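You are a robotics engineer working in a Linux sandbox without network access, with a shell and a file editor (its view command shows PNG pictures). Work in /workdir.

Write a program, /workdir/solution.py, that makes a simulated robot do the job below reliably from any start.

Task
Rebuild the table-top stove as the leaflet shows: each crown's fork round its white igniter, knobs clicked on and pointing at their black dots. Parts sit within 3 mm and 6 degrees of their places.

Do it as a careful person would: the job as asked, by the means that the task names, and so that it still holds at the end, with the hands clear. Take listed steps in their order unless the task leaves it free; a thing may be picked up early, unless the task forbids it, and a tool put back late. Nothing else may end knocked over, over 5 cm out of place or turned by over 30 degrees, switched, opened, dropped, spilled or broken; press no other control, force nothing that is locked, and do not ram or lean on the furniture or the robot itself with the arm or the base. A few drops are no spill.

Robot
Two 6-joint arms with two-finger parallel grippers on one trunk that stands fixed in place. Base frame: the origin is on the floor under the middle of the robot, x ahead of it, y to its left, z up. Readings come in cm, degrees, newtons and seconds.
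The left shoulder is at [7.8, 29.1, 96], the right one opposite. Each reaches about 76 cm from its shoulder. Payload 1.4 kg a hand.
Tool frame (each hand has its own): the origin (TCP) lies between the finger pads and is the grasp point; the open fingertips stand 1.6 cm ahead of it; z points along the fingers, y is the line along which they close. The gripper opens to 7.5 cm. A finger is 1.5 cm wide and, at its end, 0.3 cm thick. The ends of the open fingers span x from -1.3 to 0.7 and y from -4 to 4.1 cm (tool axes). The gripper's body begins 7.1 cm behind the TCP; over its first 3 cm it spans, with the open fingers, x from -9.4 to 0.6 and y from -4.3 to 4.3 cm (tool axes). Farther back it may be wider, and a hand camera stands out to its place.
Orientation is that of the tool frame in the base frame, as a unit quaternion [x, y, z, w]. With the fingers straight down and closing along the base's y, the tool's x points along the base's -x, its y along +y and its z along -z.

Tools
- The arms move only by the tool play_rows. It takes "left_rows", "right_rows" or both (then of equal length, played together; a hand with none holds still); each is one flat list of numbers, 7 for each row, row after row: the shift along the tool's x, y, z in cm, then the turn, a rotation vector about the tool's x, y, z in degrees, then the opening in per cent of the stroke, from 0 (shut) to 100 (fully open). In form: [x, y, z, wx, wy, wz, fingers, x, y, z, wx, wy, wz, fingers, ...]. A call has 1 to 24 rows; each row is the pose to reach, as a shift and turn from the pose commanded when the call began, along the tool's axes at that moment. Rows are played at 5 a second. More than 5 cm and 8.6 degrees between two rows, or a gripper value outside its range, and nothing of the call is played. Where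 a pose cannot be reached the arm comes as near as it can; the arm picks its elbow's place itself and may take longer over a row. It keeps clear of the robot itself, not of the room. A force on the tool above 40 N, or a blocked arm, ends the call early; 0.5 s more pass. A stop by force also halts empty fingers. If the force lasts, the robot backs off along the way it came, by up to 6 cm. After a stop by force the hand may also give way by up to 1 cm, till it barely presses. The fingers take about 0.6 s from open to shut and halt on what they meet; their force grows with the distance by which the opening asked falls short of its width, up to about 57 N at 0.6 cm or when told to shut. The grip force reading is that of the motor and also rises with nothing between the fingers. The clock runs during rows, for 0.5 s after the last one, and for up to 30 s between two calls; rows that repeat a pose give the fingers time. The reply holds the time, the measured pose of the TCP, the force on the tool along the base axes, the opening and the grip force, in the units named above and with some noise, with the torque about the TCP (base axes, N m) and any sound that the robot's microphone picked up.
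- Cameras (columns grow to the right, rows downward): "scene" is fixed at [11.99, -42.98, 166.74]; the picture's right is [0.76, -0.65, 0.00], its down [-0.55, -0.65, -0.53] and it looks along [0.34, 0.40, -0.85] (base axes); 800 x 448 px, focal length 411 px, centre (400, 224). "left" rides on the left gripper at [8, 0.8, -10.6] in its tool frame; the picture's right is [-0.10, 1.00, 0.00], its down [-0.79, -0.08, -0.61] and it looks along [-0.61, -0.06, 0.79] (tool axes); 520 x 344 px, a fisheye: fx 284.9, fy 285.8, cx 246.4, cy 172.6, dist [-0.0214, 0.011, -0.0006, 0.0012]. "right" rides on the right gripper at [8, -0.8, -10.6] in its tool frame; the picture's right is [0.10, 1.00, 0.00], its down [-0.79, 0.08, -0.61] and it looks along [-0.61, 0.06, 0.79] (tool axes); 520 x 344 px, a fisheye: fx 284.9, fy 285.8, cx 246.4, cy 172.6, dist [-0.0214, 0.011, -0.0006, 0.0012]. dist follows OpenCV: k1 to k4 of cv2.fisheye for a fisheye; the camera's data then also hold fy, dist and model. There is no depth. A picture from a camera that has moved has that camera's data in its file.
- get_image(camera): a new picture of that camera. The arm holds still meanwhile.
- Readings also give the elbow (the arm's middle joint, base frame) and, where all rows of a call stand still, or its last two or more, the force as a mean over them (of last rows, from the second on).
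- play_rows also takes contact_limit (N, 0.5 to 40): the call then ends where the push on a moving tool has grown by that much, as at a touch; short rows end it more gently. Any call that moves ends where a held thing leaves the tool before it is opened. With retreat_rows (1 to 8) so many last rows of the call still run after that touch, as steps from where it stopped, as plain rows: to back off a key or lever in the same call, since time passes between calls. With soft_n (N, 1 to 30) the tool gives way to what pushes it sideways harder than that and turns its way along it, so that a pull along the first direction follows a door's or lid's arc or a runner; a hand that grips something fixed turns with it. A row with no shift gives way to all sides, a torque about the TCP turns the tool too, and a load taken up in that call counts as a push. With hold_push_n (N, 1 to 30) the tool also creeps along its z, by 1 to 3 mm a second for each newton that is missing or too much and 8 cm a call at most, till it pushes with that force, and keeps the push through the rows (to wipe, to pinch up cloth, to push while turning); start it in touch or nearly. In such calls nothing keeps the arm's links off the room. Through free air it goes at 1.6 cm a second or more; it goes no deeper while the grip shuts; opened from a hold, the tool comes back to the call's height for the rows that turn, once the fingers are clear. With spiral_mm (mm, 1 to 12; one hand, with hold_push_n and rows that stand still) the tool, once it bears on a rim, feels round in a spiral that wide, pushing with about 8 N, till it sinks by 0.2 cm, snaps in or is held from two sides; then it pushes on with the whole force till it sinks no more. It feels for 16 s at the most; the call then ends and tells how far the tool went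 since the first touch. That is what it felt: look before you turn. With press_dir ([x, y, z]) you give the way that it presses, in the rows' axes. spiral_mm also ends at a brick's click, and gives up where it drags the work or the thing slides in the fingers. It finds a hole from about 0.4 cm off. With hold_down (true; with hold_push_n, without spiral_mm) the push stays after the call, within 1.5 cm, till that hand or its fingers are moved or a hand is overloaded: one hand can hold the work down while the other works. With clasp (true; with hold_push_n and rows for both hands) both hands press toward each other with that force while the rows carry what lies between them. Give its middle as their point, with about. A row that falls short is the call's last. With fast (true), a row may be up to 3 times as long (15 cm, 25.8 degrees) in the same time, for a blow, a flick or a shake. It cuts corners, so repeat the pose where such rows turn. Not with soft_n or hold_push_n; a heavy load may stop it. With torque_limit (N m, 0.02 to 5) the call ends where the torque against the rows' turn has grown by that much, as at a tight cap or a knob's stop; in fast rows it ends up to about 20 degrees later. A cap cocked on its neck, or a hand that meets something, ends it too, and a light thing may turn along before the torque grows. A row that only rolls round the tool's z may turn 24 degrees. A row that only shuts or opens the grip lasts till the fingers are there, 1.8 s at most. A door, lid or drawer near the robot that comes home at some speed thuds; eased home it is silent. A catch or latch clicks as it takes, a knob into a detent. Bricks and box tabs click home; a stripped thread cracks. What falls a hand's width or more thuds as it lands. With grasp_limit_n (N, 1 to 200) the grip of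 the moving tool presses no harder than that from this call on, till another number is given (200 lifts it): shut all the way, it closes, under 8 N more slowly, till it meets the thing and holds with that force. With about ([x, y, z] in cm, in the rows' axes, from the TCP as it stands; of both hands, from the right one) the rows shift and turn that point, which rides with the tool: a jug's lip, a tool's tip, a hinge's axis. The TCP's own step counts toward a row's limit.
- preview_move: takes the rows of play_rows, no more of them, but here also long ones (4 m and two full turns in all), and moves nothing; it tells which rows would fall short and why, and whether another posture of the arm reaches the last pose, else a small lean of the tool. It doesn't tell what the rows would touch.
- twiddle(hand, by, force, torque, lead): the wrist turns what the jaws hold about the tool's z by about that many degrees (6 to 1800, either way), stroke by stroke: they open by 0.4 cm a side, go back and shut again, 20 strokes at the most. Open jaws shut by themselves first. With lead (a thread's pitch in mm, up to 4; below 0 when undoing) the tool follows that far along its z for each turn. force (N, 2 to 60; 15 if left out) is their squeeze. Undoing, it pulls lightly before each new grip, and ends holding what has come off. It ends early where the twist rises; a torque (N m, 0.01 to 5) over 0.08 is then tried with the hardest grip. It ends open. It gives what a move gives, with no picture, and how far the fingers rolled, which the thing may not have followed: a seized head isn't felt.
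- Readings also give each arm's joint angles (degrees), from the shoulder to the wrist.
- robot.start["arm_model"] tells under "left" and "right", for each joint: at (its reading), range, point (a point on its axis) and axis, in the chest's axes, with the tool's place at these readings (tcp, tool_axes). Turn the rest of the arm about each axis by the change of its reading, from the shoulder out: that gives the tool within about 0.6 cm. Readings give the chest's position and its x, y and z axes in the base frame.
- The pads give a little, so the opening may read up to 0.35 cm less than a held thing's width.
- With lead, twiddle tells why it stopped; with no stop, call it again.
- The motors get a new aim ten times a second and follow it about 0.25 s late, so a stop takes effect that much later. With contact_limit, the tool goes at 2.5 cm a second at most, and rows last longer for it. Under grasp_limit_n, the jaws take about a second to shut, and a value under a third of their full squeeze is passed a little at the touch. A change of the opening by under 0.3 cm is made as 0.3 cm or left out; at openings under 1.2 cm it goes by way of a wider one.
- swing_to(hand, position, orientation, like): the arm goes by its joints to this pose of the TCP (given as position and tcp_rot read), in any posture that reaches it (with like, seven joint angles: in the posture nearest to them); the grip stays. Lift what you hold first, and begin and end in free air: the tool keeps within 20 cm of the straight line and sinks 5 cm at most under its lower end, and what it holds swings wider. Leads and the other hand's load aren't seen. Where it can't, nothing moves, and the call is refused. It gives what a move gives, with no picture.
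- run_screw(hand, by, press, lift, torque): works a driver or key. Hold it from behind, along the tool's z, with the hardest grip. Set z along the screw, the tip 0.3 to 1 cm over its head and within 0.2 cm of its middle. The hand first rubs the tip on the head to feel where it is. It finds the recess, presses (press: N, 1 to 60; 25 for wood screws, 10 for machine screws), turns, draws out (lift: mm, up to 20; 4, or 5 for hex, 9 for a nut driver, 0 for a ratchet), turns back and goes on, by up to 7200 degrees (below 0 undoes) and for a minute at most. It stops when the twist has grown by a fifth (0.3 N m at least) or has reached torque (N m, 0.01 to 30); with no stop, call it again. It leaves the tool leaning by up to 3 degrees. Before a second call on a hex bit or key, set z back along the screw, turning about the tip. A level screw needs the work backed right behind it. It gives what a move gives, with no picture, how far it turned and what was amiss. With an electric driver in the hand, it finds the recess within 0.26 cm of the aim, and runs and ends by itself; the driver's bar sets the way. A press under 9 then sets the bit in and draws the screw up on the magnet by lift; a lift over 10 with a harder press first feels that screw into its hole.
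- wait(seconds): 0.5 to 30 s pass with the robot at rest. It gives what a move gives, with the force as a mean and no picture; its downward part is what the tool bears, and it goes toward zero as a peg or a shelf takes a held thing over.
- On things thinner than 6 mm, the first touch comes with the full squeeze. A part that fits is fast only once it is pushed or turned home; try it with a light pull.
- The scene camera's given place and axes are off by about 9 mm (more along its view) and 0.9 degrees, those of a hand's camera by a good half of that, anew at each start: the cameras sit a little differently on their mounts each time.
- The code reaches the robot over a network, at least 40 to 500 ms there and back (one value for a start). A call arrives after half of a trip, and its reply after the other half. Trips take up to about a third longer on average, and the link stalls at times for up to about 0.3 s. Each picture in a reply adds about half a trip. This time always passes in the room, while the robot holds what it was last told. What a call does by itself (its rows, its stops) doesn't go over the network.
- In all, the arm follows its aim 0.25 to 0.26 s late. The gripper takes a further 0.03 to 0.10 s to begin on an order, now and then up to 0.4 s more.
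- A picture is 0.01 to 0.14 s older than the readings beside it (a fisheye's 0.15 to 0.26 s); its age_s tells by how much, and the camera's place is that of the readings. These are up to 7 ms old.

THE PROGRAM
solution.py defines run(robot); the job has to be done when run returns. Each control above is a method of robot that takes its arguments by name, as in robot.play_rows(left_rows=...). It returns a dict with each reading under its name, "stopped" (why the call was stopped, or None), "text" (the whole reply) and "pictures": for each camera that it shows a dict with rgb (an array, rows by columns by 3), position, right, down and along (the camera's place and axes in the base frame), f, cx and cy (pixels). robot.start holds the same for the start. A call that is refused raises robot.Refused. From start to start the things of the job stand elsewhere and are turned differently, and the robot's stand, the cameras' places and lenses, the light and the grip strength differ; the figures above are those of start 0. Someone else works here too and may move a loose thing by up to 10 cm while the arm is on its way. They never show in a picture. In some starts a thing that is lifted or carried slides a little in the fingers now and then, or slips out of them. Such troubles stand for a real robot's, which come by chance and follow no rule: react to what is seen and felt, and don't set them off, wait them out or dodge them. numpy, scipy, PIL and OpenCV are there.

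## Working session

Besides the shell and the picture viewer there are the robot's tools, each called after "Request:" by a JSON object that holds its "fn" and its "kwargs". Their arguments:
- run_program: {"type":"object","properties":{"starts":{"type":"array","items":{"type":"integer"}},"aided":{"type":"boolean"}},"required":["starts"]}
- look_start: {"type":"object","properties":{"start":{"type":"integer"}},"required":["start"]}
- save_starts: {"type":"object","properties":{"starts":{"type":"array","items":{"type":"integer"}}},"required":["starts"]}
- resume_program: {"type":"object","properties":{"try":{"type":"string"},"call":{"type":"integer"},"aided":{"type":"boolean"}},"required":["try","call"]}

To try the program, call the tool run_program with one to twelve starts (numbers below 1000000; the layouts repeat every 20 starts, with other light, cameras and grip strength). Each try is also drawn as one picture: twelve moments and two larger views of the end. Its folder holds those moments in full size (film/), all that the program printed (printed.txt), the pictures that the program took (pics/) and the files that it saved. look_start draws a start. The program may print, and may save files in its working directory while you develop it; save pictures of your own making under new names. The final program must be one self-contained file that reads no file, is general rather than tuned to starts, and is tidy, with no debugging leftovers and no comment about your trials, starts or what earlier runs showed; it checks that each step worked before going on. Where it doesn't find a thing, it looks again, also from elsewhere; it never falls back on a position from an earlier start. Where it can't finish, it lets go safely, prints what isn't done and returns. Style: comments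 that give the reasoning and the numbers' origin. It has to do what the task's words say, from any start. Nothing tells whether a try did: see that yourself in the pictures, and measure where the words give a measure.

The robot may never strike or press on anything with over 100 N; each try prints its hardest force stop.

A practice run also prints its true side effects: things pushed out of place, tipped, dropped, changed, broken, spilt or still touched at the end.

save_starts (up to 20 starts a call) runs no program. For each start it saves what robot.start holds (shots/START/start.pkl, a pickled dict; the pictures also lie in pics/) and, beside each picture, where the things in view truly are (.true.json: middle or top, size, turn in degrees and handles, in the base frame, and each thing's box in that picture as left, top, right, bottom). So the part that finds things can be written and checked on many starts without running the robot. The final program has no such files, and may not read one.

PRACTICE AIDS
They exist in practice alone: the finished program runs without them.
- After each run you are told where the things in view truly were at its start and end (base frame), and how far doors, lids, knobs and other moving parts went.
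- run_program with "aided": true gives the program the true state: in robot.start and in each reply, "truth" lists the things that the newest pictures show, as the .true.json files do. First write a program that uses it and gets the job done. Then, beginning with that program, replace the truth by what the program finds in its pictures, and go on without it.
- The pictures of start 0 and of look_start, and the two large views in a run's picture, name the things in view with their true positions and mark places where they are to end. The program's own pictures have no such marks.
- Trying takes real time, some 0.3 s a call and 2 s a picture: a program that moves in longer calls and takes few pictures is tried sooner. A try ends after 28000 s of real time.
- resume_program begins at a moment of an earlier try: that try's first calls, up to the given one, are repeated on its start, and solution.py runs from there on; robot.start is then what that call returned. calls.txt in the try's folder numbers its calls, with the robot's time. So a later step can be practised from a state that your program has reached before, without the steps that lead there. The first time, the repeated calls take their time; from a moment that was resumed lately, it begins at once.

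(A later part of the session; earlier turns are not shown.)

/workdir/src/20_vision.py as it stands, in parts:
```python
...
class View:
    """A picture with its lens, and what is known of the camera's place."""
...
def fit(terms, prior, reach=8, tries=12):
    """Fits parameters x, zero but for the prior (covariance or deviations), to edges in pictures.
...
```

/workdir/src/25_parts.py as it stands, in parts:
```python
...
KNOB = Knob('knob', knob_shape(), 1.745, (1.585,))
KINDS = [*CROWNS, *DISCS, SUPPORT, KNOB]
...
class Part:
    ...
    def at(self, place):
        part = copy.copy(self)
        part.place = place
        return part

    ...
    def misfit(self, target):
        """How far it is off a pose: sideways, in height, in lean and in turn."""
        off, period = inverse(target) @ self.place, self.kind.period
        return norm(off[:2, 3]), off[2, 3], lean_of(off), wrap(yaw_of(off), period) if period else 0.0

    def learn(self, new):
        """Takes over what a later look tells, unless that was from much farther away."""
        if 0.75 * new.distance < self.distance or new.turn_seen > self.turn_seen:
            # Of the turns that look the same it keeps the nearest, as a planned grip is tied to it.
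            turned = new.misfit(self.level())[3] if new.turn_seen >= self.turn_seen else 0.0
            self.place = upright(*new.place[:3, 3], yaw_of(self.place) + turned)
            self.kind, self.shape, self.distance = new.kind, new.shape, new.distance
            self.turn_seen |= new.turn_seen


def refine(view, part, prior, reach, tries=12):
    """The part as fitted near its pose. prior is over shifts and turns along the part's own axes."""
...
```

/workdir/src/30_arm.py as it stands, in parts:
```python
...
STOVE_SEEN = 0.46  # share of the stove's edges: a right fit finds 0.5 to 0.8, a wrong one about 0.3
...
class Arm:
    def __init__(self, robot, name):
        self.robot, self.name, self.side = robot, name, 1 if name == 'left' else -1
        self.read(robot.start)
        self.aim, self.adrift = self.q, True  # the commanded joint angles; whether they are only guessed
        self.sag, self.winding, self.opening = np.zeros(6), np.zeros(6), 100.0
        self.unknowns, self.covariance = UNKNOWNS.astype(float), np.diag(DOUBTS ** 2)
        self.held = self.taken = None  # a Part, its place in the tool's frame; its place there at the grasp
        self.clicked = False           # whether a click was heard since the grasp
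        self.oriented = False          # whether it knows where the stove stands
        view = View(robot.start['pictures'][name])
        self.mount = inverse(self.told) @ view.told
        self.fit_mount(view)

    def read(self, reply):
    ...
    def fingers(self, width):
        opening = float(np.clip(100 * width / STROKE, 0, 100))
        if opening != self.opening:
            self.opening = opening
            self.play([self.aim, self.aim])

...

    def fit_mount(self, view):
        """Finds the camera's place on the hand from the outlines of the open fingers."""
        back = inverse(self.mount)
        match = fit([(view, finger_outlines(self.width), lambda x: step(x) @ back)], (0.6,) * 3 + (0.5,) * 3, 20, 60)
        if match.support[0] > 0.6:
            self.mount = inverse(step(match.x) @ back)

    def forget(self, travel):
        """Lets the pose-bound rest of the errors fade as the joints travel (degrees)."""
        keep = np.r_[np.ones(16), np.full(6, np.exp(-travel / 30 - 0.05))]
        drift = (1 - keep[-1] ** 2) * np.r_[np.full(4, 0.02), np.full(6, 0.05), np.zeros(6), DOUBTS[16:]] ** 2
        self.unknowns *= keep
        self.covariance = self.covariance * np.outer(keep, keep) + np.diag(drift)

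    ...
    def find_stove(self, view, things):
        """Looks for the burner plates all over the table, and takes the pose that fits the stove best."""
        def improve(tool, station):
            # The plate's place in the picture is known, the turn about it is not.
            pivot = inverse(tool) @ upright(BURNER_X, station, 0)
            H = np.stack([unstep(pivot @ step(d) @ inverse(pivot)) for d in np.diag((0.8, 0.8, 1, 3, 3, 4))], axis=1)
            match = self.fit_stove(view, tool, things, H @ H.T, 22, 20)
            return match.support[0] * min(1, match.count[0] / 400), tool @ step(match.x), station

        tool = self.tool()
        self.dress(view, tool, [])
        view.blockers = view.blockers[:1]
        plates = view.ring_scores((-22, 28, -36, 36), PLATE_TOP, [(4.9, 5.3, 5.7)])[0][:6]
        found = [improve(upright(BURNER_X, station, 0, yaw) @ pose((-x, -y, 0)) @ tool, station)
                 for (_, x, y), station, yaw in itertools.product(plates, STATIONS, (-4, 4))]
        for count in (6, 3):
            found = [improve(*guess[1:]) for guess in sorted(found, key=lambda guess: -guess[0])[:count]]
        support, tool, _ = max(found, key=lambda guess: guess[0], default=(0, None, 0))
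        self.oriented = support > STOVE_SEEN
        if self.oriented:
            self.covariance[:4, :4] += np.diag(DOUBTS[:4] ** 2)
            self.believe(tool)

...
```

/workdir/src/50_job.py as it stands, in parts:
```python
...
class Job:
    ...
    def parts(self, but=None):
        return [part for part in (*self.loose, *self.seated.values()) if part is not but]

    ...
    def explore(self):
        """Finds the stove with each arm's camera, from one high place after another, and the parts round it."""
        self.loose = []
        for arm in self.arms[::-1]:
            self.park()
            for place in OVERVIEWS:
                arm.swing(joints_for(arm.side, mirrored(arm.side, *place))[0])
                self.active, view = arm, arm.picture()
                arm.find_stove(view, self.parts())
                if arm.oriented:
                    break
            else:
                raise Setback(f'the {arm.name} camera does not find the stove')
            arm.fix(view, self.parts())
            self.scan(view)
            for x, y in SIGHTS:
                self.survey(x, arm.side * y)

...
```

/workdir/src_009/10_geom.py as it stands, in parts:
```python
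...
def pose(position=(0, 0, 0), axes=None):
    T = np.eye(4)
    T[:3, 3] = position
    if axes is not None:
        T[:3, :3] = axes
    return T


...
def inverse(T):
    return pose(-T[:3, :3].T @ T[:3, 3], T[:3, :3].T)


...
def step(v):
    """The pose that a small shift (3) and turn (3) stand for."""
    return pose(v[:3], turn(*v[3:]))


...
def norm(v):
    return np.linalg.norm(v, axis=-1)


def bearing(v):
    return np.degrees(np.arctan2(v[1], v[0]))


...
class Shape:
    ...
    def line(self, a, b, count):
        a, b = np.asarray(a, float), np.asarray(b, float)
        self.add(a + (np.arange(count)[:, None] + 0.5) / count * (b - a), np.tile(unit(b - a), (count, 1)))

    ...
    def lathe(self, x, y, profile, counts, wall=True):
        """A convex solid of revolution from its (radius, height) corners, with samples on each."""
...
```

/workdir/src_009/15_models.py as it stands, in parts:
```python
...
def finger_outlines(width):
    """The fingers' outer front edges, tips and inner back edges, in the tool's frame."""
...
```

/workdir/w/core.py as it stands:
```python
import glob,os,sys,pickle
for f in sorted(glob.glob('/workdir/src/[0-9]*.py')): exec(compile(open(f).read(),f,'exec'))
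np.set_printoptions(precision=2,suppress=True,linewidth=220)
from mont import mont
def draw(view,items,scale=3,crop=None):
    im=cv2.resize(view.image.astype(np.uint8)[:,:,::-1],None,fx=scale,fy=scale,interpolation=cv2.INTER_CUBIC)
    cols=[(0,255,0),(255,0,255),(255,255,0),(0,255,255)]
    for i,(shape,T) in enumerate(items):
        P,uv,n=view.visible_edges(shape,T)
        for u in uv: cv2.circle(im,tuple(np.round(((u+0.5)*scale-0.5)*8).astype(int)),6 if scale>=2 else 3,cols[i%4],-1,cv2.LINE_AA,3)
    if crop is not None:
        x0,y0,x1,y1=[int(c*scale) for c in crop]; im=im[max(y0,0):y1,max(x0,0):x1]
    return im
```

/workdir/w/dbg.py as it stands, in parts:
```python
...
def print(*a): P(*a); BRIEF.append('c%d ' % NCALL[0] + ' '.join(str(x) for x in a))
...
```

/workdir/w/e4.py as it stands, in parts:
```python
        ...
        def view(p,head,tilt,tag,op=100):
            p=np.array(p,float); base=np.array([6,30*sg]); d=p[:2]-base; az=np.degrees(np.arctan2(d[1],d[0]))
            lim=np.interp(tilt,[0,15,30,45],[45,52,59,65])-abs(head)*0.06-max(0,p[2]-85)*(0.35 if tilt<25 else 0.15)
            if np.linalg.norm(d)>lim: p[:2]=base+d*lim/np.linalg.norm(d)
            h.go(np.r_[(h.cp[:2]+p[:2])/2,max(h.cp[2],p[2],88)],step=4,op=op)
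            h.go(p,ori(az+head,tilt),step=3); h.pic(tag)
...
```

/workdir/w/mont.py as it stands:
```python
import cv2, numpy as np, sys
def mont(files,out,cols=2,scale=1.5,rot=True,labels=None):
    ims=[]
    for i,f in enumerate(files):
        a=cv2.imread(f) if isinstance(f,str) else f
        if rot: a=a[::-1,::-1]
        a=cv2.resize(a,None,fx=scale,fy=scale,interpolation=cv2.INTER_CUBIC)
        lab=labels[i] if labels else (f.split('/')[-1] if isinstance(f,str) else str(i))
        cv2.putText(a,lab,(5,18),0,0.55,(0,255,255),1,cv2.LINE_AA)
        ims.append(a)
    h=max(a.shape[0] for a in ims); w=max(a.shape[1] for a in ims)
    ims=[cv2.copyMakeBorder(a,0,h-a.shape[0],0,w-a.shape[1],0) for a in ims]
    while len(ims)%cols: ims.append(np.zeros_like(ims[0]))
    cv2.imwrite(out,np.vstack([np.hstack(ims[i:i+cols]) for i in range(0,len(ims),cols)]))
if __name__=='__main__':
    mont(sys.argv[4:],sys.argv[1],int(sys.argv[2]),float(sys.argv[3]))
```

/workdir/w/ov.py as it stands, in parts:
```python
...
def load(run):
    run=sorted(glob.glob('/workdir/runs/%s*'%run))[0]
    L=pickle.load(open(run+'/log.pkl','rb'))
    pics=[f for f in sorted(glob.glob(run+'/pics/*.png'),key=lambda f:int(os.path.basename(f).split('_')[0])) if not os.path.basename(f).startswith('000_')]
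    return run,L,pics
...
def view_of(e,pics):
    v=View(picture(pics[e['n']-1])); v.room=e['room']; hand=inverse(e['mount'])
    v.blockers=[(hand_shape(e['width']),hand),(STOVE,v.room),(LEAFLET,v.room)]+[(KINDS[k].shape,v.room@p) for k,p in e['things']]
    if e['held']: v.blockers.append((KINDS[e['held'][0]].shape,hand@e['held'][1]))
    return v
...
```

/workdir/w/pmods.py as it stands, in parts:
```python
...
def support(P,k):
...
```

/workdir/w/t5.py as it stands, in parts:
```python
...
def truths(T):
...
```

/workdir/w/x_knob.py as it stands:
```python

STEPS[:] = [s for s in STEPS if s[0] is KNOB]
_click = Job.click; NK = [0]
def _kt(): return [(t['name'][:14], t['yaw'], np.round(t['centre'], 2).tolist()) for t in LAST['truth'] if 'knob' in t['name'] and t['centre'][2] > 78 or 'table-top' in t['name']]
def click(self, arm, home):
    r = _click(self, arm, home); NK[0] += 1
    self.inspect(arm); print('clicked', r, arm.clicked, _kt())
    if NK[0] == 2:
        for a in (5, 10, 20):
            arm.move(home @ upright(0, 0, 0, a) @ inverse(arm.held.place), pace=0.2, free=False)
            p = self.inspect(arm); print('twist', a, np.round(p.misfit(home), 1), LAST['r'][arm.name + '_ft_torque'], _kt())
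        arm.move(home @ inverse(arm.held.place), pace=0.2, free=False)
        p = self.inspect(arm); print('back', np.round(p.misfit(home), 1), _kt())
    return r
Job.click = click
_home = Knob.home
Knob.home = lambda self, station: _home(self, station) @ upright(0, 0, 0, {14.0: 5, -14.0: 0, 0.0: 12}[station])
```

View /workdir/w/a.png

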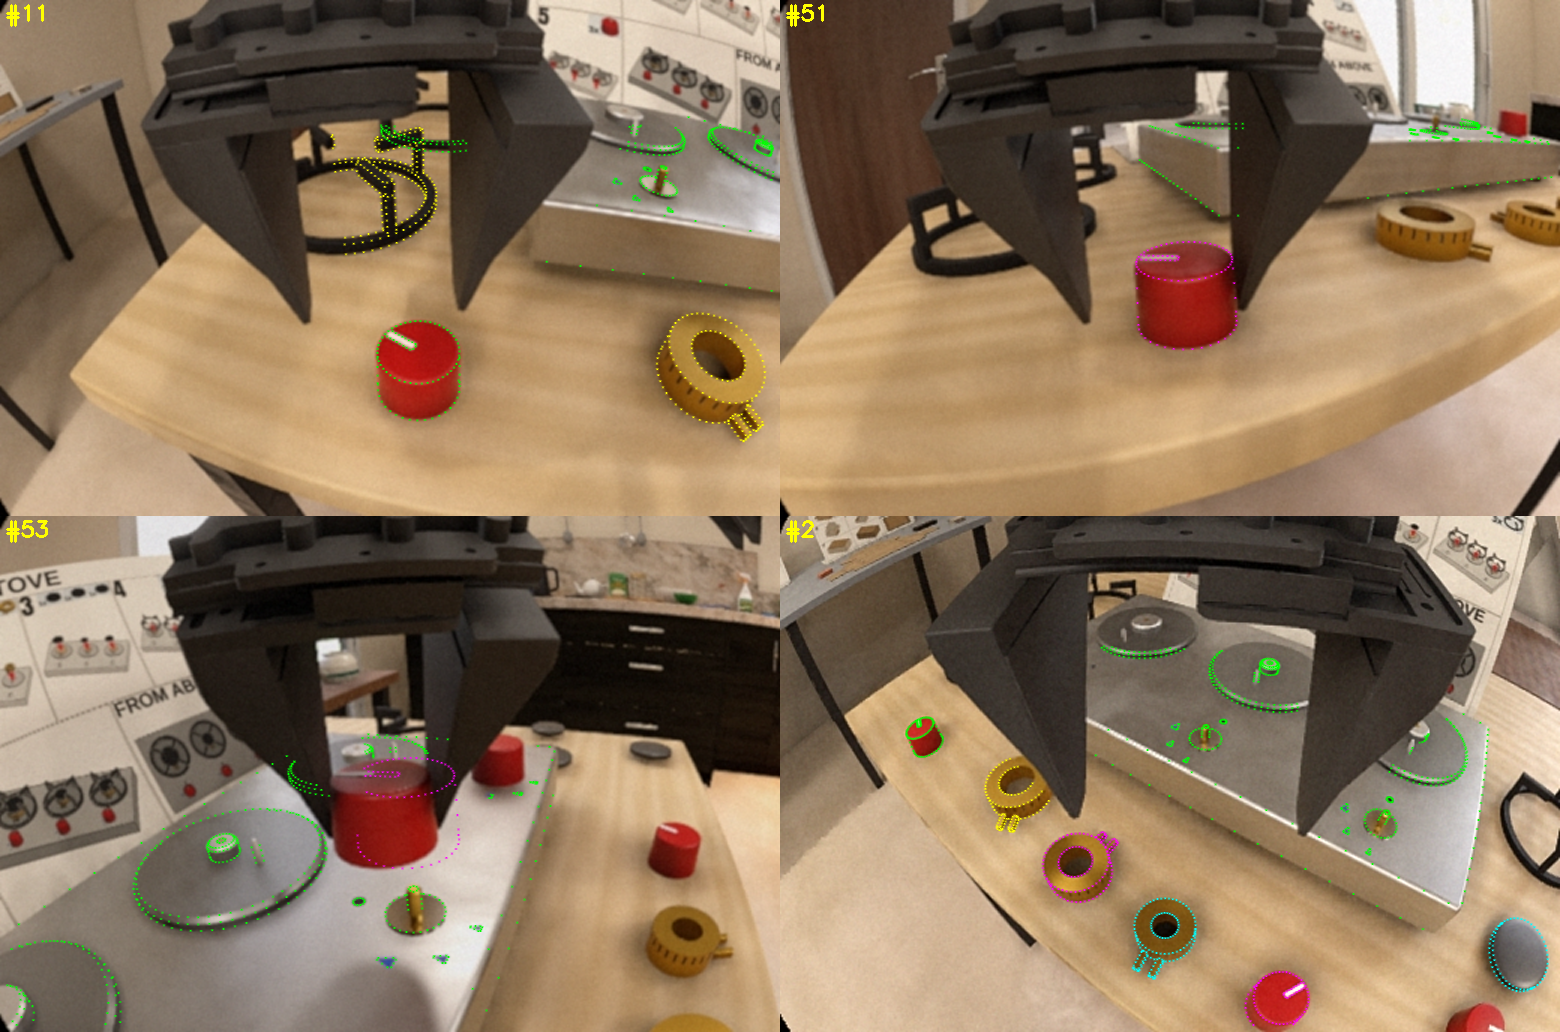

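Request:
{"fn": "save_starts", "kwargs": {"starts": [20,21,22,23,24,25,26,27,28,29,30,31,32,33,34,35,36,37,38,39]}}

```text
shots/20: start.pkl, pics/000_scene.true.json, pics/000_right.true.json, pics/000_left.true.json
shots/21: start.pkl, pics/000_scene.true.json, pics/000_right.true.json, pics/000_left.true.json
shots/22: start.pkl, pics/000_scene.true.json, pics/000_right.true.json, pics/000_left.true.json
shots/23: start.pkl, pics/000_scene.true.json, pics/000_right.true.json, pics/000_left.true.json
shots/24: start.pkl, pics/000_scene.true.json, pics/000_right.true.json, pics/000_left.true.json
shots/25: start.pkl, pics/000_scene.true.json, pics/000_right.true.json, pics/000_left.true.json
shots/26: start.pkl, pics/000_scene.true.json, pics/000_right.true.json, pics/000_left.true.json
shots/27: start.pkl, pics/000_scene.true.json, pics/000_right.true.json, pics/000_left.true.json
shots/28: start.pkl, pics/000_scene.true.json, pics/000_right.true.json, pics/000_left.true.json
shots/29: start.pkl, pics/000_scene.true.json, pics/000_right.true.json, pics/000_left.true.json
shots/30: start.pkl, pics/000_scene.true.json, pics/000_right.true.json, pics/000_left.true.json
shots/31: start.pkl, pics/000_scene.true.json, pics/000_right.true.json, pics/000_left.true.json
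shots/32: start.pkl, pics/000_scene.true.json, pics/000_right.true.json, pics/000_left.true.json
shots/33: start.pkl, pics/000_scene.true.json, pics/000_right.true.json, pics/000_left.true.json
shots/34: start.pkl, pics/000_scene.true.json, pics/000_right.true.json, pics/000_left.true.json
shots/35: start.pkl, pics/000_scene.true.json, pics/000_right.true.json, pics/000_left.true.json
shots/36: start.pkl, pics/000_scene.true.json, pics/000_right.true.json, pics/000_left.true.json
shots/37: start.pkl, pics/000_scene.true.json, pics/000_right.true.json, pics/000_left.true.json
shots/38: start.pkl, pics/000_scene.true.json, pics/000_right.true.json, pics/000_left.true.json
shots/39: start.pkl, pics/000_scene.true.json, pics/000_right.true.json, pics/000_left.true.json
```

```bash
cd /workdir/w && cat > t23.py <<'EOF'
from core import *
bad=[]; X=[]
for d in sorted(glob.glob('../shots/*'),key=lambda d:int(d.split('/')[-1])):
    s=pickle.load(open(d+'/start.pkl','rb')); out=[]
    for h in ('left','right'):
        v=View(s['pictures'][h]); told=pose(s[h+'_position'],Rotation.from_quat(s[h+'_tcp_rot']).as_matrix()); back=inverse(inverse(told)@v.told)
        m=fit([(v,finger_outlines(s[h+'_width']),lambda x:step(x)@back)],(0.6,)*3+(0.5,)*3,20,60)
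        m2=fit([(v,finger_outlines(s[h+'_width']),lambda x:step(x)@back)],(0.6,)*3+(0.5,)*3,44,600)
        out.append('%.2f %.2f %s'%(m.support[0],m2.support[0],m2.x)); X.append(m2.x)
    print(d.split('/')[-1],' | '.join(out))
print(np.std(X,0),np.mean(X,0))
EOF
python t23.py
```

```text
0 0.86 0.86 [ 0.03  0.07 -0.26 -0.14  0.13  0.21] | 0.88 0.88 [ 0.22 -0.41 -0.15  0.09 -0.28 -0.58]
1 0.89 0.89 [-0.09 -0.6   0.55 -0.2   0.11  0.25] | 0.88 0.88 [ 0.32 -0.37 -0.21  0.24 -0.05 -0.03]
2 0.84 0.84 [-0.06  0.19  0.69 -0.42 -0.15 -0.26] | 0.88 0.88 [-0.4  -0.12 -0.47 -0.16 -0.33  0.02]
3 0.50 0.89 [ 0.9  -0.5   0.04 -0.09  0.35  0.11] | 0.88 0.88 [ 0.23 -0.1  -0.34 -0.05 -0.13 -0.41]
4 0.91 0.91 [-0.14  0.26  0.78  0.06  0.13  0.05] | 0.90 0.90 [ 0.42  0.03  0.66  0.52 -0.1  -0.09]
5 0.89 0.89 [ 0.25  0.11 -0.85 -0.23 -0.12 -0.07] | 0.90 0.90 [ 0.52  0.58 -0.16 -0.18  0.07 -0.34]
6 0.90 0.90 [ 0.03 -0.21 -0.4  -0.03  0.04  0.02] | 0.86 0.86 [ 0.17  0.03 -0.06 -0.21 -0.26 -0.2 ]
7 0.89 0.88 [ 0.23  0.41 -0.36 -0.16  0.02 -0.03] | 0.85 0.85 [ 0.37  0.97 -1.1  -0.37 -0.03 -0.19]
8 0.89 0.89 [-0.38 -0.41  0.73  0.12  0.05  0.35] | 0.84 0.84 [ 0.02  0.24  0.26 -0.09 -0.33 -0.49]
9 0.89 0.89 [-0.12  0.56 -0.7  -0.08 -0.01 -0.12] | 0.87 0.87 [ 0.18  0.19 -0.56 -0.18 -0.25 -0.46]
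10 0.90 0.90 [ 0.01  0.   -1.28  0.03  0.13  0.26] | 0.89 0.89 [-0.48 -0.23 -0.52 -0.27 -0.43 -0.45]
11 0.89 0.89 [-0.33 -0.04 -1.29 -0.15  0.12  0.51] | 0.90 0.90 [-0.17 -0.28  0.03 -0.13 -0.4  -0.2 ]
12 0.84 0.84 [ 0.42 -0.26 -0.51 -0.17  0.15  0.53] | 0.88 0.88 [ 0.04  0.11 -0.07 -0.35 -0.31 -0.23]
13 0.90 0.90 [-0.15 -0.04 -0.59  0.26 -0.21 -0.58] | 0.90 0.90 [-0.28 -0.22 -0.49  0.27 -0.1  -0.13]
14 0.85 0.55 [-0.47  0.1  -0.85  0.08  0.22  0.27] | 0.92 0.92 [ 0.24  0.01 -0.35  0.26 -0.19 -0.48]
15 0.89 0.89 [-0.42  0.55 -0.38  0.01 -0.06  0.13] | 0.89 0.89 [-0.15  0.1  -1.62 -0.31 -0.49 -0.62]
16 0.89 0.54 [-0.23  0.19 -0.44 -0.05 -0.21  0.18] | 0.90 0.90 [ 0.6   0.47  0.68 -0.35  0.01 -0.01]
17 0.90 0.90 [ 0.2  -0.38 -0.54  0.17  0.18  0.33] | 0.88 0.88 [ 0.35  0.23 -0.26 -0.51 -0.48 -0.68]
18 0.90 0.90 [-0.18 -0.28 -0.75 -0.01  0.05  0.23] | 0.92 0.92 [ 0.16  0.53  0.07  0.08 -0.02  0.41]
19 0.91 0.91 [ 0.28  0.54  0.37 -0.01  0.03  0.01] | 0.91 0.91 [ 0.16  0.38 -0.24  0.12 -0.1   0.11]
20 0.85 0.85 [ 0.09  0.21 -0.07  0.08 -0.12 -0.25] | 0.89 0.89 [ 0.46  0.12 -0.4  -0.43 -0.03 -0.13]
21 0.90 0.90 [0.   0.   0.4  0.13 0.27 0.68] | 0.91 0.91 [ 0.34  0.09 -0.55 -0.1  -0.19 -0.32]
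22 0.91 0.91 [ 0.14  0.41 -0.9  -0.47 -0.   -0.12] | 0.88 0.88 [ 0.16 -0.25 -0.33 -0.21 -0.01  0.1 ]
23 0.92 0.92 [-0.08 -0.14 -0.73  0.05 -0.05  0.19] | 0.84 0.84 [ 0.33  0.57 -0.05 -0.34  0.14  0.08]
24 0.91 0.91 [-0.46  0.52  0.54 -0.14  0.04  0.09] | 0.91 0.91 [-0.09  0.09 -0.06  0.21 -0.04  0.17]
25 0.85 0.85 [-0.13 -0.    0.52 -0.26  0.19  0.19] | 0.86 0.86 [ 0.5   0.04 -0.12  0.05 -0.44 -0.43]
26 0.90 0.90 [ 0.19 -0.39 -0.1  -0.16  0.05  0.04] | 0.86 0.86 [-0.36  0.25 -0.83  0.12 -0.06  0.23]
27 0.91 0.91 [ 0.05  0.06  0.86 -0.04  0.21  0.35] | 0.91 0.91 [ 0.23 -0.37 -0.82  0.06 -0.17 -0.38]
28 0.90 0.90 [-0.32  0.23  0.51  0.16  0.11  0.14] | 0.85 0.85 [-0.14  0.62  0.14 -0.21 -0.2   0.21]
29 0.85 0.85 [ 0.45  0.59 -0.11 -0.03  0.08  0.14] | 0.85 0.85 [-0.16  0.69 -0.47 -0.07 -0.4  -0.31]
30 0.91 0.91 [-0.02  0.02  0.3  -0.08 -0.11 -0.1 ] | 0.89 0.89 [ 0.41 -0.1  -0.72 -0.05 -0.08 -0.13]
31 0.87 0.87 [-0.41 -0.14 -0.25 -0.11 -0.05  0.09] | 0.72 0.72 [-0.38  0.91 -0.29 -0.06 -0.4   0.05]
32 0.89 0.89 [-0.31 -0.04 -1.54 -0.23 -0.01  0.06] | 0.84 0.84 [ 0.02  0.31 -0.46  0.09 -0.17  0.05]
33 0.91 0.91 [ 0.06 -0.58  1.37  0.44  0.31  0.34] | 0.91 0.91 [-0.33  0.03 -0.53  0.02 -0.34 -0.18]
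34 0.84 0.84 [-0.31 -0.3  -0.62 -0.38  0.15  0.46] | 0.86 0.86 [ 0.24  0.3  -0.97  0.22 -0.02  0.09]
35 0.90 0.90 [-0.3  -0.21 -0.85  0.15  0.04  0.39] | 0.89 0.89 [-0.07  0.15 -1.54  0.03 -0.16 -0.16]
36 0.84 0.84 [-0.38  0.2  -0.11 -0.52  0.02  0.4 ] | 0.88 0.88 [-0.38  0.01 -1.12 -0.29 -0.2  -0.2 ]
37 0.85 0.86 [ 0.28 -0.43 -0.41  0.34  0.06 -0.19] | 0.89 0.89 [ 0.11  0.03 -0.82  0.22 -0.13 -0.1 ]
38 0.86 0.86 [ 0.14  0.36 -0.92 -0.17 -0.14 -0.2 ] | 0.91 0.91 [ 0.49 -0.08 -0.47 -0.16 -0.16 -0.5 ]
39 0.52 0.88 [ 0.26 -0.44 -1.15 -0.13  0.07 -0.3 ] | 0.86 0.86 [ 0.5   0.17  0.32 -0.07 -0.03 -0.17]
[0.3  0.34 0.59 0.21 0.19 0.29] [ 0.04  0.07 -0.3  -0.06 -0.07 -0.03]
```

```bash
cd /workdir && python - <<'EOF'
def sub(f, a, b):
    s=open(f).read(); assert s.count(a)==1, (f,a,s.count(a)); open(f,'w').write(s.replace(a,b))
f='src/30_arm.py'
s=open(f).read(); a=s.index('    def fit_mount('); b=s.index('    def forget(')
s=s[:a]+'''    def fit_mount(self, view):
        """Finds the camera's place on the hand from the outlines of the open fingers."""
        outlines, told = finger_outlines(self.width), inverse(view.told) @ self.told
        # Their long edges run side by side and are easily mixed up, so it begins from several guesses.
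        for guess in itertools.product((0, -0.6, 0.6), (0, -0.6, 0.6), (0, -1.2, 1.2)):
            if self.mount_seen < 0.8:  # a right fit finds 0.7 to 0.9 of the edges, a wrong one about 0.5
                back = pose(guess) @ told
                match = fit([(view, outlines, lambda x: step(x) @ back)], (0.6,) * 3 + (0.5,) * 3, 20, 60)
                if match.support[0] > self.mount_seen:
                    self.mount, self.mount_seen = inverse(step(match.x) @ back), match.support[0]

'''+s[b:]
open(f,'w').write(s)
sub(f,'''        view = View(robot.start['pictures'][name])
        self.mount = inverse(self.told) @ view.told
        self.fit_mount(view)
''','''        self.mount, self.mount_seen = None, -1.0  # the camera's pose in the tool's frame; how well that is borne out
        self.fit_mount(View(robot.start['pictures'][name]))
''')
sub(f,"        self.oriented = support > STOVE_SEEN\n","        self.oriented = support > STOVE_SEEN and self.mount_seen > 0.6\n")
sub('src/50_job.py','''                arm.find_stove(view, self.parts())
''','''                arm.fit_mount(view)
                arm.find_stove(view, self.parts())
''')
sub('src/25_parts.py','''            self.kind, self.shape, self.distance = new.kind, new.shape, new.distance
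            self.turn_seen |= new.turn_seen
''','''            self.distance, self.turn_seen = new.distance, self.turn_seen or new.turn_seen
            if new.kind is not self.kind:
                self.kind, self.shape = new.kind, new.shape
''')
EOF
cd w && cat > t23.py <<'EOF'
from core import *
import time,types
t0=time.time(); out=[]
for d in sorted(glob.glob('../shots/*'),key=lambda d:int(d.split('/')[-1])):
    s=pickle.load(open(d+'/start.pkl','rb'))
    for h in ('left','right'): out.append(Arm(types.SimpleNamespace(start=s),h).mount_seen)
print(np.sort(out)[:8],time.time()-t0)
EOF
python t23.py && cd .. && ./mk.sh w/x_knob.py
```

```text
[0.73 0.84 0.84 0.84 0.84 0.84 0.84 0.84] 2.792232036590576
```

Request:
{"fn": "run_program", "kwargs": {"starts": [3], "aided": true}}

```text
start 3: the program ran to its end; ended at 223 s after 123 calls; force stops 0; side effects: none; picture: runs/012_start3/film.png
truly, at the start (base frame, cm): table-top stove middle [60.4, -1.8, 77.4], turned -89.0 degrees; large burner crown middle [42.4, 9.5, 74.8], turned -60.0 degrees; large burner disc middle [51.9, -31.4, 74.6], turned -87.0 degrees; pan support middle [70.6, 28.4, 76.1], turned -1.0 degrees; small burner crown middle [40.0, -7.4, 74.8], turned -81.0 degrees; small burner disc middle [52.7, -41.1, 74.6], turned 74.0 degrees; pan support middle [66.7, -33.6, 76.1], turned 125.0 degrees; medium burner crown middle [41.2, 0.4, 74.8], turned 93.0 degrees; medium burner disc middle [40.3, -36.7, 74.6], turned -139.0 degrees; pan support middle [54.3, 31.9, 76.1], turned -89.0 degrees; red stove knob middle [40.5, 23.7, 75.2], turned -21.0 degrees; red stove knob middle [40.4, -15.7, 75.2], turned -118.0 degrees; red stove knob middle [44.6, -29.1,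 75.2], turned -179.0 degrees
truly, at the end (base frame, cm): table-top stove middle [60.4, -1.8, 77.4], turned -89.0 degrees; large burner crown middle [42.4, 9.5, 74.8], turned -60.0 degrees; large burner disc middle [51.9, -31.4, 74.6], turned -87.0 degrees; pan support middle [70.6, 28.4, 76.1], turned -1.0 degrees; small burner crown middle [40.0, -7.4, 74.8], turned -81.0 degrees; small burner disc middle [52.7, -41.1, 74.6], turned 74.0 degrees; pan support middle [66.7, -33.6, 76.1], turned 125.0 degrees; medium burner crown middle [41.2, 0.4, 74.8], turned 93.0 degrees; medium burner disc middle [40.3, -36.7, 74.6], turned -139.0 degrees; pan support middle [54.3, 31.9, 76.1], turned -89.0 degrees; red stove knob middle [52.5, 12.0, 80.2], turned -80.0 degrees; red stove knob middle [52.8, -2.0, 80.2], turned -79.0 degrees; red stove knob middle [53.0, -16.0, 80.2], turned -92.0 degrees
c48 clicked True True [('table-top stov', -89.0, [60.4, -1.8, 77.4]), ('red stove knob', -80.0, [52.5, 12.0, 80.2])]
c74 clicked True True [('table-top stov', -89.0, [60.4, -1.8, 77.4]), ('red stove knob', -80.0, [52.5, 12.0, 80.2]), ('red stove knob', -92.0, [53.0, -16.0, 80.2])]
c76 twist 5 [ 0.1 -0.   0.8  0.2] [-0.2, 0.0, -0.77] [('table-top stov', -89.0, [60.4, -1.8, 77.4]), ('red stove knob', -80.0, [52.5, 12.0, 80.2]), ('red stove knob', -92.0, [53.0, -16.0, 80.2])]
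c78 twist 10 [ 0.  -0.   1.3  3.3] [-0.08, -0.24, -0.92] [('table-top stov', -89.0, [60.4, -1.8, 77.4]), ('red stove knob', -80.0, [52.5, 12.0, 80.2]), ('red stove knob', -92.0, [53.0, -16.0, 80.2])]
c80 twist 20 [0.1 0.  1.3 4.6] [-0.13, -0.31, -0.87] [('table-top stov', -89.0, [60.4, -1.8, 77.4]), ('red stove knob', -80.0, [52.5, 12.0, 80.2]), ('red stove knob', -92.0, [53.0, -16.0, 80.2])]
c82 back [0.  0.  0.6 3.9] [('table-top stov', -89.0, [60.4, -1.8, 77.4]), ('red stove knob', -80.0, [52.5, 12.0, 80.2]), ('red stove knob', -92.0, [53.0, -16.0, 80.2])]
c118 clicked True True [('table-top stov', -89.0, [60.4, -1.8, 77.4]), ('red stove knob', -80.0, [52.5, 12.0, 80.2]), ('red stove knob', -79.0, [52.8, -2.0, 80.2]), ('red stove knob', -92.0, [53.0, -16.0, 80.2])]
calls 123 pics 40 robot time 222.6 real 338
```

```bash
cd /workdir && grep -E "TAKE|close|load|SITS|snap" runs/012_start3/log.txt | cut -c1-150 | head -48; cd w && cat > t24.py <<'EOF'
from ov import *
from t5 import truths
def knob_views():
  for r in ('009_start0','009_start11','009_start2','009_start7','012_start3'):
    run,L,pics=load(r)
    for e in L['log']:
        T=e['truth']
        if not T or 'table-top' not in T[0]['name']: continue
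        for t in truths(T):
            if t.kind is KNOB and norm((e['room']@t.place)[:3,3])<21:
                yield r,e,pics,t
if __name__=='__main__':
  for r,e,pics,t in knob_views():
    if e['held']: continue
    e=dict(e,things=[(k,p) for k,p in e['things'] if KINDS[k] is not KNOB]); v=view_of(e,pics)
    p=refine(v,t,(0.3,0.3,0.3,0.5,0.5,4),10); p=refine(v,p,(0.1,0.1,0.1,0.5,0.5,4),4)
    eye=inverse(v.room@p.place)[:3,3]
    if p.shown>0.9 and p.support>0.6: print(r[4:],e['n'],e['hand'][0],'az %4.0f el %2.0f d %2.0f'%(bearing(eye),np.degrees(np.arcsin(eye[2]/norm(eye))),norm(eye)),'err %.1f'%p.misfit(t.place)[3],'%.2f'%p.support,'seated' if t.place[2,3]>-1 else '',end=' | \n'[:3] )
EOF
python t24.py | fold -w 220
```

```text
TAKE knob left [-19.59  25.93  -4.73] tilt 14 head 20 cost 1.2 final c21
  close [-19.44  25.88  -4.84] 64.8 miss [ 0.28 -0.27 -4.46]
  close [-19.39  25.84  -4.85] 64.7 miss [ 0.14 -0.09 -0.16]
  close [-19.36  25.81  -4.85] 64.5 miss [ 0.05 -0.07 -0.03]
  #14 c31 fix 0.68/521 d0.16 load 0.72  [-0.1  0.  -0.   0.4  0.8  0.1] at [-7.57 14.1   4.12] lean 1.2 yaw 5.1 w 3.38
  #15 c36 fix 0.66/379 d0.15 load 0.77 SLID [ 0.  -0.1 -0.1 -1.8 -1.4 -0.1] at [-7.78 13.97  1.69] lean 3.3 yaw 5.1 w 3.38
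  #16 c39 fix 0.67/462 d0.18 load 0.80  [ 0.   0.   0.  -0.1 -0.1 -0.1] at [-7.64 13.9   1.66] lean 0.1 yaw 4.7 w 3.38
    #17 c42 fix 0.65/368 d0.16 load 0.80  [-0.   0.   0.  -0.2 -0.1 -0.2] at [-7.72 14.11  0.45] lean 0.3 yaw 5.3 w 3.38
    SOUND heard: snap
  #18 c48 fix 0.64/360 d0.05 load 0.75  [-0.   0.  -0.  -0.9 -0.9 -0. ] at [-7.75 14.12  0.32] lean 1.3 yaw 5.2 w 3.38
  SITS knob 0.83 [0.06 0.05 0.68 0.31]
TAKE knob right [-16.38 -26.99  -4.74] tilt 14 head -41 cost 1.1 final c52
  close [-16.19 -26.88  -4.81] -86.9 miss [ 0.52  0.18 -4.4 ]
  close [-16.21 -26.81  -4.81] -87.9 miss [ 0.16  0.08 -0.08]
  #22 c61 fix 0.75/550 d0.19 load 0.76  [-0.2  0.  -0.  -0.4  0.6  0.2] at [ -7.44 -14.19   4.2 ] lean 0.8 yaw -0.1 w 3.34
  #23 c66 fix 0.72/347 d0.07 load 0.76  [-0.2  0.1 -0.  -0.5  0.7  0.1] at [ -7.71 -13.99   1.38] lean 0.3 yaw 0.1 w 3.34
    #24 c69 fix 0.72/268 d0.03 load 0.73  [-0.2  0.1 -0.  -0.3  0.6  0.2] at [ -7.6  -14.04   0.32] lean 0.4 yaw -0.2 w 3.34
    SOUND heard: snap
  #25 c74 fix 0.72/264 d0.08 load 0.81  [-0.1  0.1 -0.   0.5 -0.2  0.4] at [ -7.64 -14.06   0.2 ] lean 1.5 yaw -0.6 w 3.34
  #26 c76 fix 0.73/265 d0.09 load 0.77  [-0.2  0.1 -0.  -0.6  0.7  0.1] at [ -7.62 -14.05   0.18] lean 0.8 yaw 0.2 w 3.34
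  #27 c78 fix 0.75/268 d0.18 load 0.80 SLID [-0.3 -0.   0.  -1.8  1.8  0.1] at [ -7.6  -14.02   0.16] lean 1.3 yaw 3.3 w 3.34
  #28 c80 fix 0.77/278 d0.10 load 0.80 SLID [ 0.   0.1  0.  -1.   0.4  9.7] at [ -7.61 -14.06   0.19] lean 1.3 yaw 4.6 w 3.27
  #29 c82 fix 0.77/270 d0.08 load 0.80  [-0.  -0.  -0.  -0.5  0.3  0.1] at [ -7.62 -14.04   0.19] lean 0.6 yaw 3.9 w 3.27
  SITS knob 0.83 [0.07 0.05 0.59 0.3 ]
TAKE knob right [-20.27 -13.53  -4.77] tilt 25 head -15 cost 2.9 final c86
  close [-20.34 -13.49  -4.77] -28.7 miss [ 0.03  0.29 -4.75]
  close [-20.32 -13.45  -4.73] -28.1 miss [ 0.16  0.11 -0.29]
  close [-20.3  -13.41  -4.73] -27.7 miss [-0.09 -0.04  0.01]
  #34 c97 fix 0.78/555 d0.25 load 0.77  [-0.1 -0.  -0.1  0.1 -0.5 -0.1] at [-7.68 -0.2   4.05] lean 0.9 yaw 12.0 w 3.31
  #35 c102 fix 0.78/440 d0.07 load 0.70  [-0.1 -0.1 -0.1 -0.2  1.1 -0.1] at [-7.62  0.09  1.5 ] lean 1.6 yaw 12.1 w 3.31
  #36 c107 fix 0.79/440 d0.17 load 0.75  [-0.  -0.  -0.1  0.1 -0.5 -0.2] at [-7.74  0.13  1.76] lean 2.0 yaw 12.1 w 3.31
  #37 c109 fix 0.77/445 d0.04 load 0.74  [-0.  -0.  -0.1  0.2 -0.5 -0. ] at [-7.66 -0.01  1.62] lean 0.2 yaw 11.9 w 3.31
    #38 c112 fix 0.76/395 d0.09 load 0.71  [-0.1 -0.1 -0.1 -0.2  1.1 -0.1] at [-7.66 -0.06  0.33] lean 1.5 yaw 12.3 w 3.31
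    SOUND heard: snap
  #39 c118 fix 0.77/395 d0.03 load 0.71  [-0.1 -0.1 -0.1 -0.1  1.1 -0.1] at [-7.7  -0.07  0.22] lean 1.4 yaw 12.0 w 3.31
  SITS knob 0.83 [ 0.04  0.01  0.91 -0.54]
start0 49 r az -171 el 20 d 20 err 0.6 0.73  | start0 127 l az -180 el 60 d 18 err 0.4 0.76  | start0 128 l az  174 el 51 d 15 err 0.4 0.70  | start0 135 l az  176 el 60 d 18 err -0.2 0.78 seated | start0 136 r az -174 e
l 60 d 19 err -1.0 0.78  | start0 137 r az -175 el 53 d 15 err 0.3 0.67  | start0 146 r az -175 el 60 d 19 err 0.2 0.83 seated | start0 147 l az  153 el 48 d 17 err -1.8 0.76  | start0 148 l az  149 el 35 d 15 err -2.5 0
.77  | start0 153 l az  148 el 47 d 17 err -2.0 0.68 seated | start11 27 r az  -95 el 36 d 20 err 3.7 0.76  | start11 28 r az  -92 el 23 d 17 err 2.0 0.73  | start11 48 r az  134 el 34 d 12 err -4.5 0.69  | start11 71 l 
az  122 el 20 d 20 err -1.4 0.72  | start11 77 l az  168 el 61 d 18 err -1.2 0.84  | start11 78 l az  173 el 52 d 14 err -1.0 0.75  | start11 83 l az  174 el 59 d 17 err -1.4 0.83 seated | start11 84 r az  180 el 59 d 19
 err -0.9 0.80  | start11 85 r az -177 el 52 d 16 err -1.2 0.78  | start11 90 r az -178 el 60 d 19 err -0.8 0.82 seated | start11 91 r az  -40 el 66 d 19 err 1.3 0.77  | start11 92 r az  -41 el 60 d 16 err 1.9 0.71  | st
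art11 98 r az  -38 el 66 d 19 err 0.9 0.82 seated | start2 48 r az  153 el 34 d 13 err -3.2 0.74  | start2 55 r az  146 el 28 d  8 err -5.5 0.67  | start2 57 r az  147 el 27 d  8 err -6.2 0.67  | start2 79 l az  121 el 3
5 d 18 err -2.0 0.72  | start2 86 l az  171 el 58 d 20 err -1.1 0.84  | start2 87 l az  175 el 49 d 16 err -0.7 0.70  | start2 94 l az  175 el 59 d 19 err -1.0 0.82 seated | start2 95 r az  178 el 60 d 18 err -1.1 0.84  
| start2 96 r az -179 el 52 d 15 err -1.0 0.77  | start2 103 r az -178 el 59 d 18 err 0.1 0.83 seated | start2 104 r az  160 el 46 d 17 err -2.7 0.83  | start2 105 r az   34 el 62 d 19 err -2.0 0.76  | start2 106 r az   
35 el 56 d 15 err -2.4 0.71  | start2 108 l az -174 el 54 d 19 err 1.1 0.81  | start2 109 l az -169 el 45 d 16 err 1.1 0.69  | start2 116 l az -169 el 54 d 19 err 0.1 0.75 seated | start7 12 l az  145 el 22 d  9 err -1.7
 0.80  | start7 31 r az  127 el 24 d 18 err -1.6 0.69  | start7 42 l az  112 el 23 d 21 err -0.3 0.76  | start7 44 l az  111 el 20 d 21 err 0.2 0.73  | start7 57 r az -111 el  4 d 21 err 0.0 0.72  | start7 57 r az -140 e
l  4 d 20 err -0.0 0.68  | start7 66 l az  144 el 37 d 19 err -2.8 0.80  | start7 67 l az  141 el 24 d 17 err -0.8 0.81  | start7 89 l az  161 el 48 d 17 err -1.8 0.84  | start7 90 l az  161 el 36 d 14 err -1.3 0.78  | s
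tart7 95 l az  162 el 48 d 17 err -2.1 0.79 seated | start7 96 r az -107 el 52 d 17 err 3.9 0.80  | start7 97 r az -115 el 39 d 21 err 4.1 0.76  | start7 97 r az -173 el 55 d 16 err -1.3 0.80  | start7 98 r az -161 el 50
 d 17 err 0.6 0.81  | start7 99 r az -158 el 38 d 14 err 0.4 0.74  | start7 105 r az -159 el 51 d 17 err 1.4 0.77 seated | start7 106 r az -146 el 43 d 16 err 2.6 0.76  | start7 107 r az -144 el 29 d 14 err 2.7 0.72  | s
tart7 114 r az -140 el 43 d 16 err -0.6 0.70 seated | start3 11 l az  134 el 56 d 19 err -3.2 0.79  | start3 12 l az  135 el 47 d 15 err -3.1 0.74  | start3 13 l az  135 el 47 d 15 err -3.3 0.70  | start3 19 l az  134 el
 55 d 19 err -3.0 0.82 seated | start3 20 r az -127 el 55 d 19 err 2.7 0.79  | start3 21 r az -127 el 46 d 15 err 0.9 0.77  | start3 30 r az -119 el 59 d 18 err 2.8 0.85 seated | start3 31 r az -161 el 49 d 18 err 0.6 0.
83  | start3 32 r az -161 el 37 d 15 err 1.2 0.77  | start3 33 r az -161 el 37 d 15 err 1.5 0.71  | start3 40 r az -160 el 48 d 18 err 1.2 0.82 seated | 
```

```bash
cd /workdir/w && cat > t25.py <<'EOF'
from t24 import *
D=[]
for r,e,pics,t in knob_views():
    if e['held']: continue
    e=dict(e,things=[(k,p) for k,p in e['things'] if KINDS[k] is not KNOB]); v=view_of(e,pics)
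    p=refine(v,t,(0.3,0.3,0.3,0.5,0.5,4),10); eye=inverse(v.room@p.place)[:3,3]
    if p.shown>0.9 and p.support>0.6 and eye[2]/norm(eye)>0.38 and norm(eye)>13: D.append((v,t,p,eye))
print(len(D))
def shape(zm=2.4,x0=0.19,x1=1.5,hw=0.175,rt=1.585,zt=2.37,rb=1.745):
    s=Shape(); s.lathe(0,0,[(rb,0),(rt,zt)],(36,48)); s.line((x0,-hw,zm),(x0,hw,zm),2)
    for y in(-hw,hw): s.line((x0,y,zm),(x1,y,zm),8)
    return s
def test(**k):
    s=shape(**k); E=[]
    for v,t,p,eye in D:
        q=p.at(p.place); q.shape=s; q=refine(v,q,(0.15,0.15,0.15,0.5,0.5,4),4,3)
        E.append((q.misfit(t.place)[3],np.sin(np.radians(bearing(eye))),eye[2]/norm(eye),q.support))
    E=np.array(E); A=np.c_[np.ones(len(E)),E[:,1]]; c=np.linalg.lstsq(A,E[:,0],rcond=None)[0]
    print(k,'rms %.2f max %.1f coef'%(np.sqrt((E[:,0]**2).mean()),abs(E[:,0]).max()),c,'res %.2f sup %.3f'%((E[:,0]-A@c).std(),E[:,3].mean())); return E
for z in (2.4,2.43,2.46,2.49): test(zm=z)
for k in (dict(hw=0.16),dict(hw=0.15),dict(x1=1.4),dict(x0=0.22),dict(rt=1.56),dict(rt=1.61),dict(zt=2.34),dict(zt=2.4),dict(rb=1.72)): test(zm=2.46,**k)
E=test(zm=2.46); print(np.round(E[np.argsort(-abs(E[:,0]))[:8]],2))
EOF
python t25.py
```

```text
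60
{'zm': 2.4} rms 1.86 max 4.1 coef [-0.31 -3.13] res 0.88 sup 0.772
{'zm': 2.43} rms 1.37 max 3.3 coef [-0.31 -2.  ] res 0.86 sup 0.780
{'zm': 2.46} rms 1.02 max 2.4 coef [-0.32 -0.91] res 0.86 sup 0.781
{'zm': 2.49} rms 0.91 max 2.4 coef [-0.29  0.11] res 0.86 sup 0.775
{'zm': 2.46, 'hw': 0.16} rms 1.02 max 2.4 coef [-0.32 -0.91] res 0.86 sup 0.779
{'zm': 2.46, 'hw': 0.15} rms 1.02 max 2.4 coef [-0.32 -0.94] res 0.85 sup 0.769
{'zm': 2.46, 'x1': 1.4} rms 1.08 max 2.6 coef [-0.32 -1.05] res 0.89 sup 0.782
{'zm': 2.46, 'x0': 0.22} rms 1.03 max 2.4 coef [-0.32 -0.91] res 0.87 sup 0.777
{'zm': 2.46, 'rt': 1.56} rms 1.01 max 2.9 coef [-0.35 -0.4 ] res 0.93 sup 0.749
{'zm': 2.46, 'rt': 1.61} rms 1.04 max 2.6 coef [-0.28 -1.48] res 0.67 sup 0.792
{'zm': 2.46, 'zt': 2.34} rms 0.84 max 2.2 coef [-0.29 -0.22] res 0.78 sup 0.781
{'zm': 2.46, 'zt': 2.4} rms 1.26 max 3.0 coef [-0.33 -1.71] res 0.85 sup 0.772
{'zm': 2.46, 'rb': 1.72} rms 1.02 max 2.6 coef [-0.27 -1.27] res 0.75 sup 0.783
{'zm': 2.46} rms 1.02 max 2.4 coef [-0.32 -0.91] res 0.86 sup 0.781
[[-2.42 -0.63  0.68  0.68]
 [ 2.38 -0.91  0.63  0.79]
 [ 1.98 -1.    0.59  0.79]
 [-1.82  0.72  0.83  0.81]
 [ 1.76 -0.96  0.79  0.83]
 [-1.66  0.35  0.72  0.83]
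 [ 1.6   0.63  0.41  0.78]
 [-1.58 -0.11  0.82  0.82]]
```

```bash
cd /workdir/w && sed -i '/^for z in (2.4/,$d' t25.py && cat >> t25.py <<'EOF'
for k in (dict(rt=1.61,zt=2.34),dict(rt=1.625,zt=2.34),dict(rt=1.625,zt=2.31),dict(rt=1.61,zt=2.34,rb=1.73),dict(rt=1.625,zt=2.34,rb=1.73),dict(rt=1.61,zt=2.34,rb=1.76),dict(rt=1.61,zt=2.34,x1=1.45,x0=0.17),dict(rt=1.61,zt=2.34,hw=0.19)): test(zm=2.47,**k)
EOF
python t25.py
```

```text
60
{'zm': 2.47, 'rt': 1.61, 'zt': 2.34} rms 0.69 max 1.5 coef [-0.29 -0.39] res 0.60 sup 0.795
{'zm': 2.47, 'rt': 1.625, 'zt': 2.34} rms 0.69 max 1.5 coef [-0.3  -0.62] res 0.55 sup 0.793
{'zm': 2.47, 'rt': 1.625, 'zt': 2.31} rms 0.69 max 2.0 coef [-0.32  0.25] res 0.59 sup 0.784
{'zm': 2.47, 'rt': 1.61, 'zt': 2.34, 'rb': 1.73} rms 0.70 max 1.6 coef [-0.28 -0.54] res 0.58 sup 0.793
{'zm': 2.47, 'rt': 1.625, 'zt': 2.34, 'rb': 1.73} rms 0.73 max 1.7 coef [-0.29 -0.76] res 0.55 sup 0.786
{'zm': 2.47, 'rt': 1.61, 'zt': 2.34, 'rb': 1.76} rms 0.69 max 1.7 coef [-0.28 -0.23] res 0.62 sup 0.790
{'zm': 2.47, 'rt': 1.61, 'zt': 2.34, 'x1': 1.45, 'x0': 0.17} rms 0.70 max 1.6 coef [-0.28 -0.46] res 0.60 sup 0.797
{'zm': 2.47, 'rt': 1.61, 'zt': 2.34, 'hw': 0.19} rms 0.69 max 1.4 coef [-0.29 -0.44] res 0.60 sup 0.782
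```

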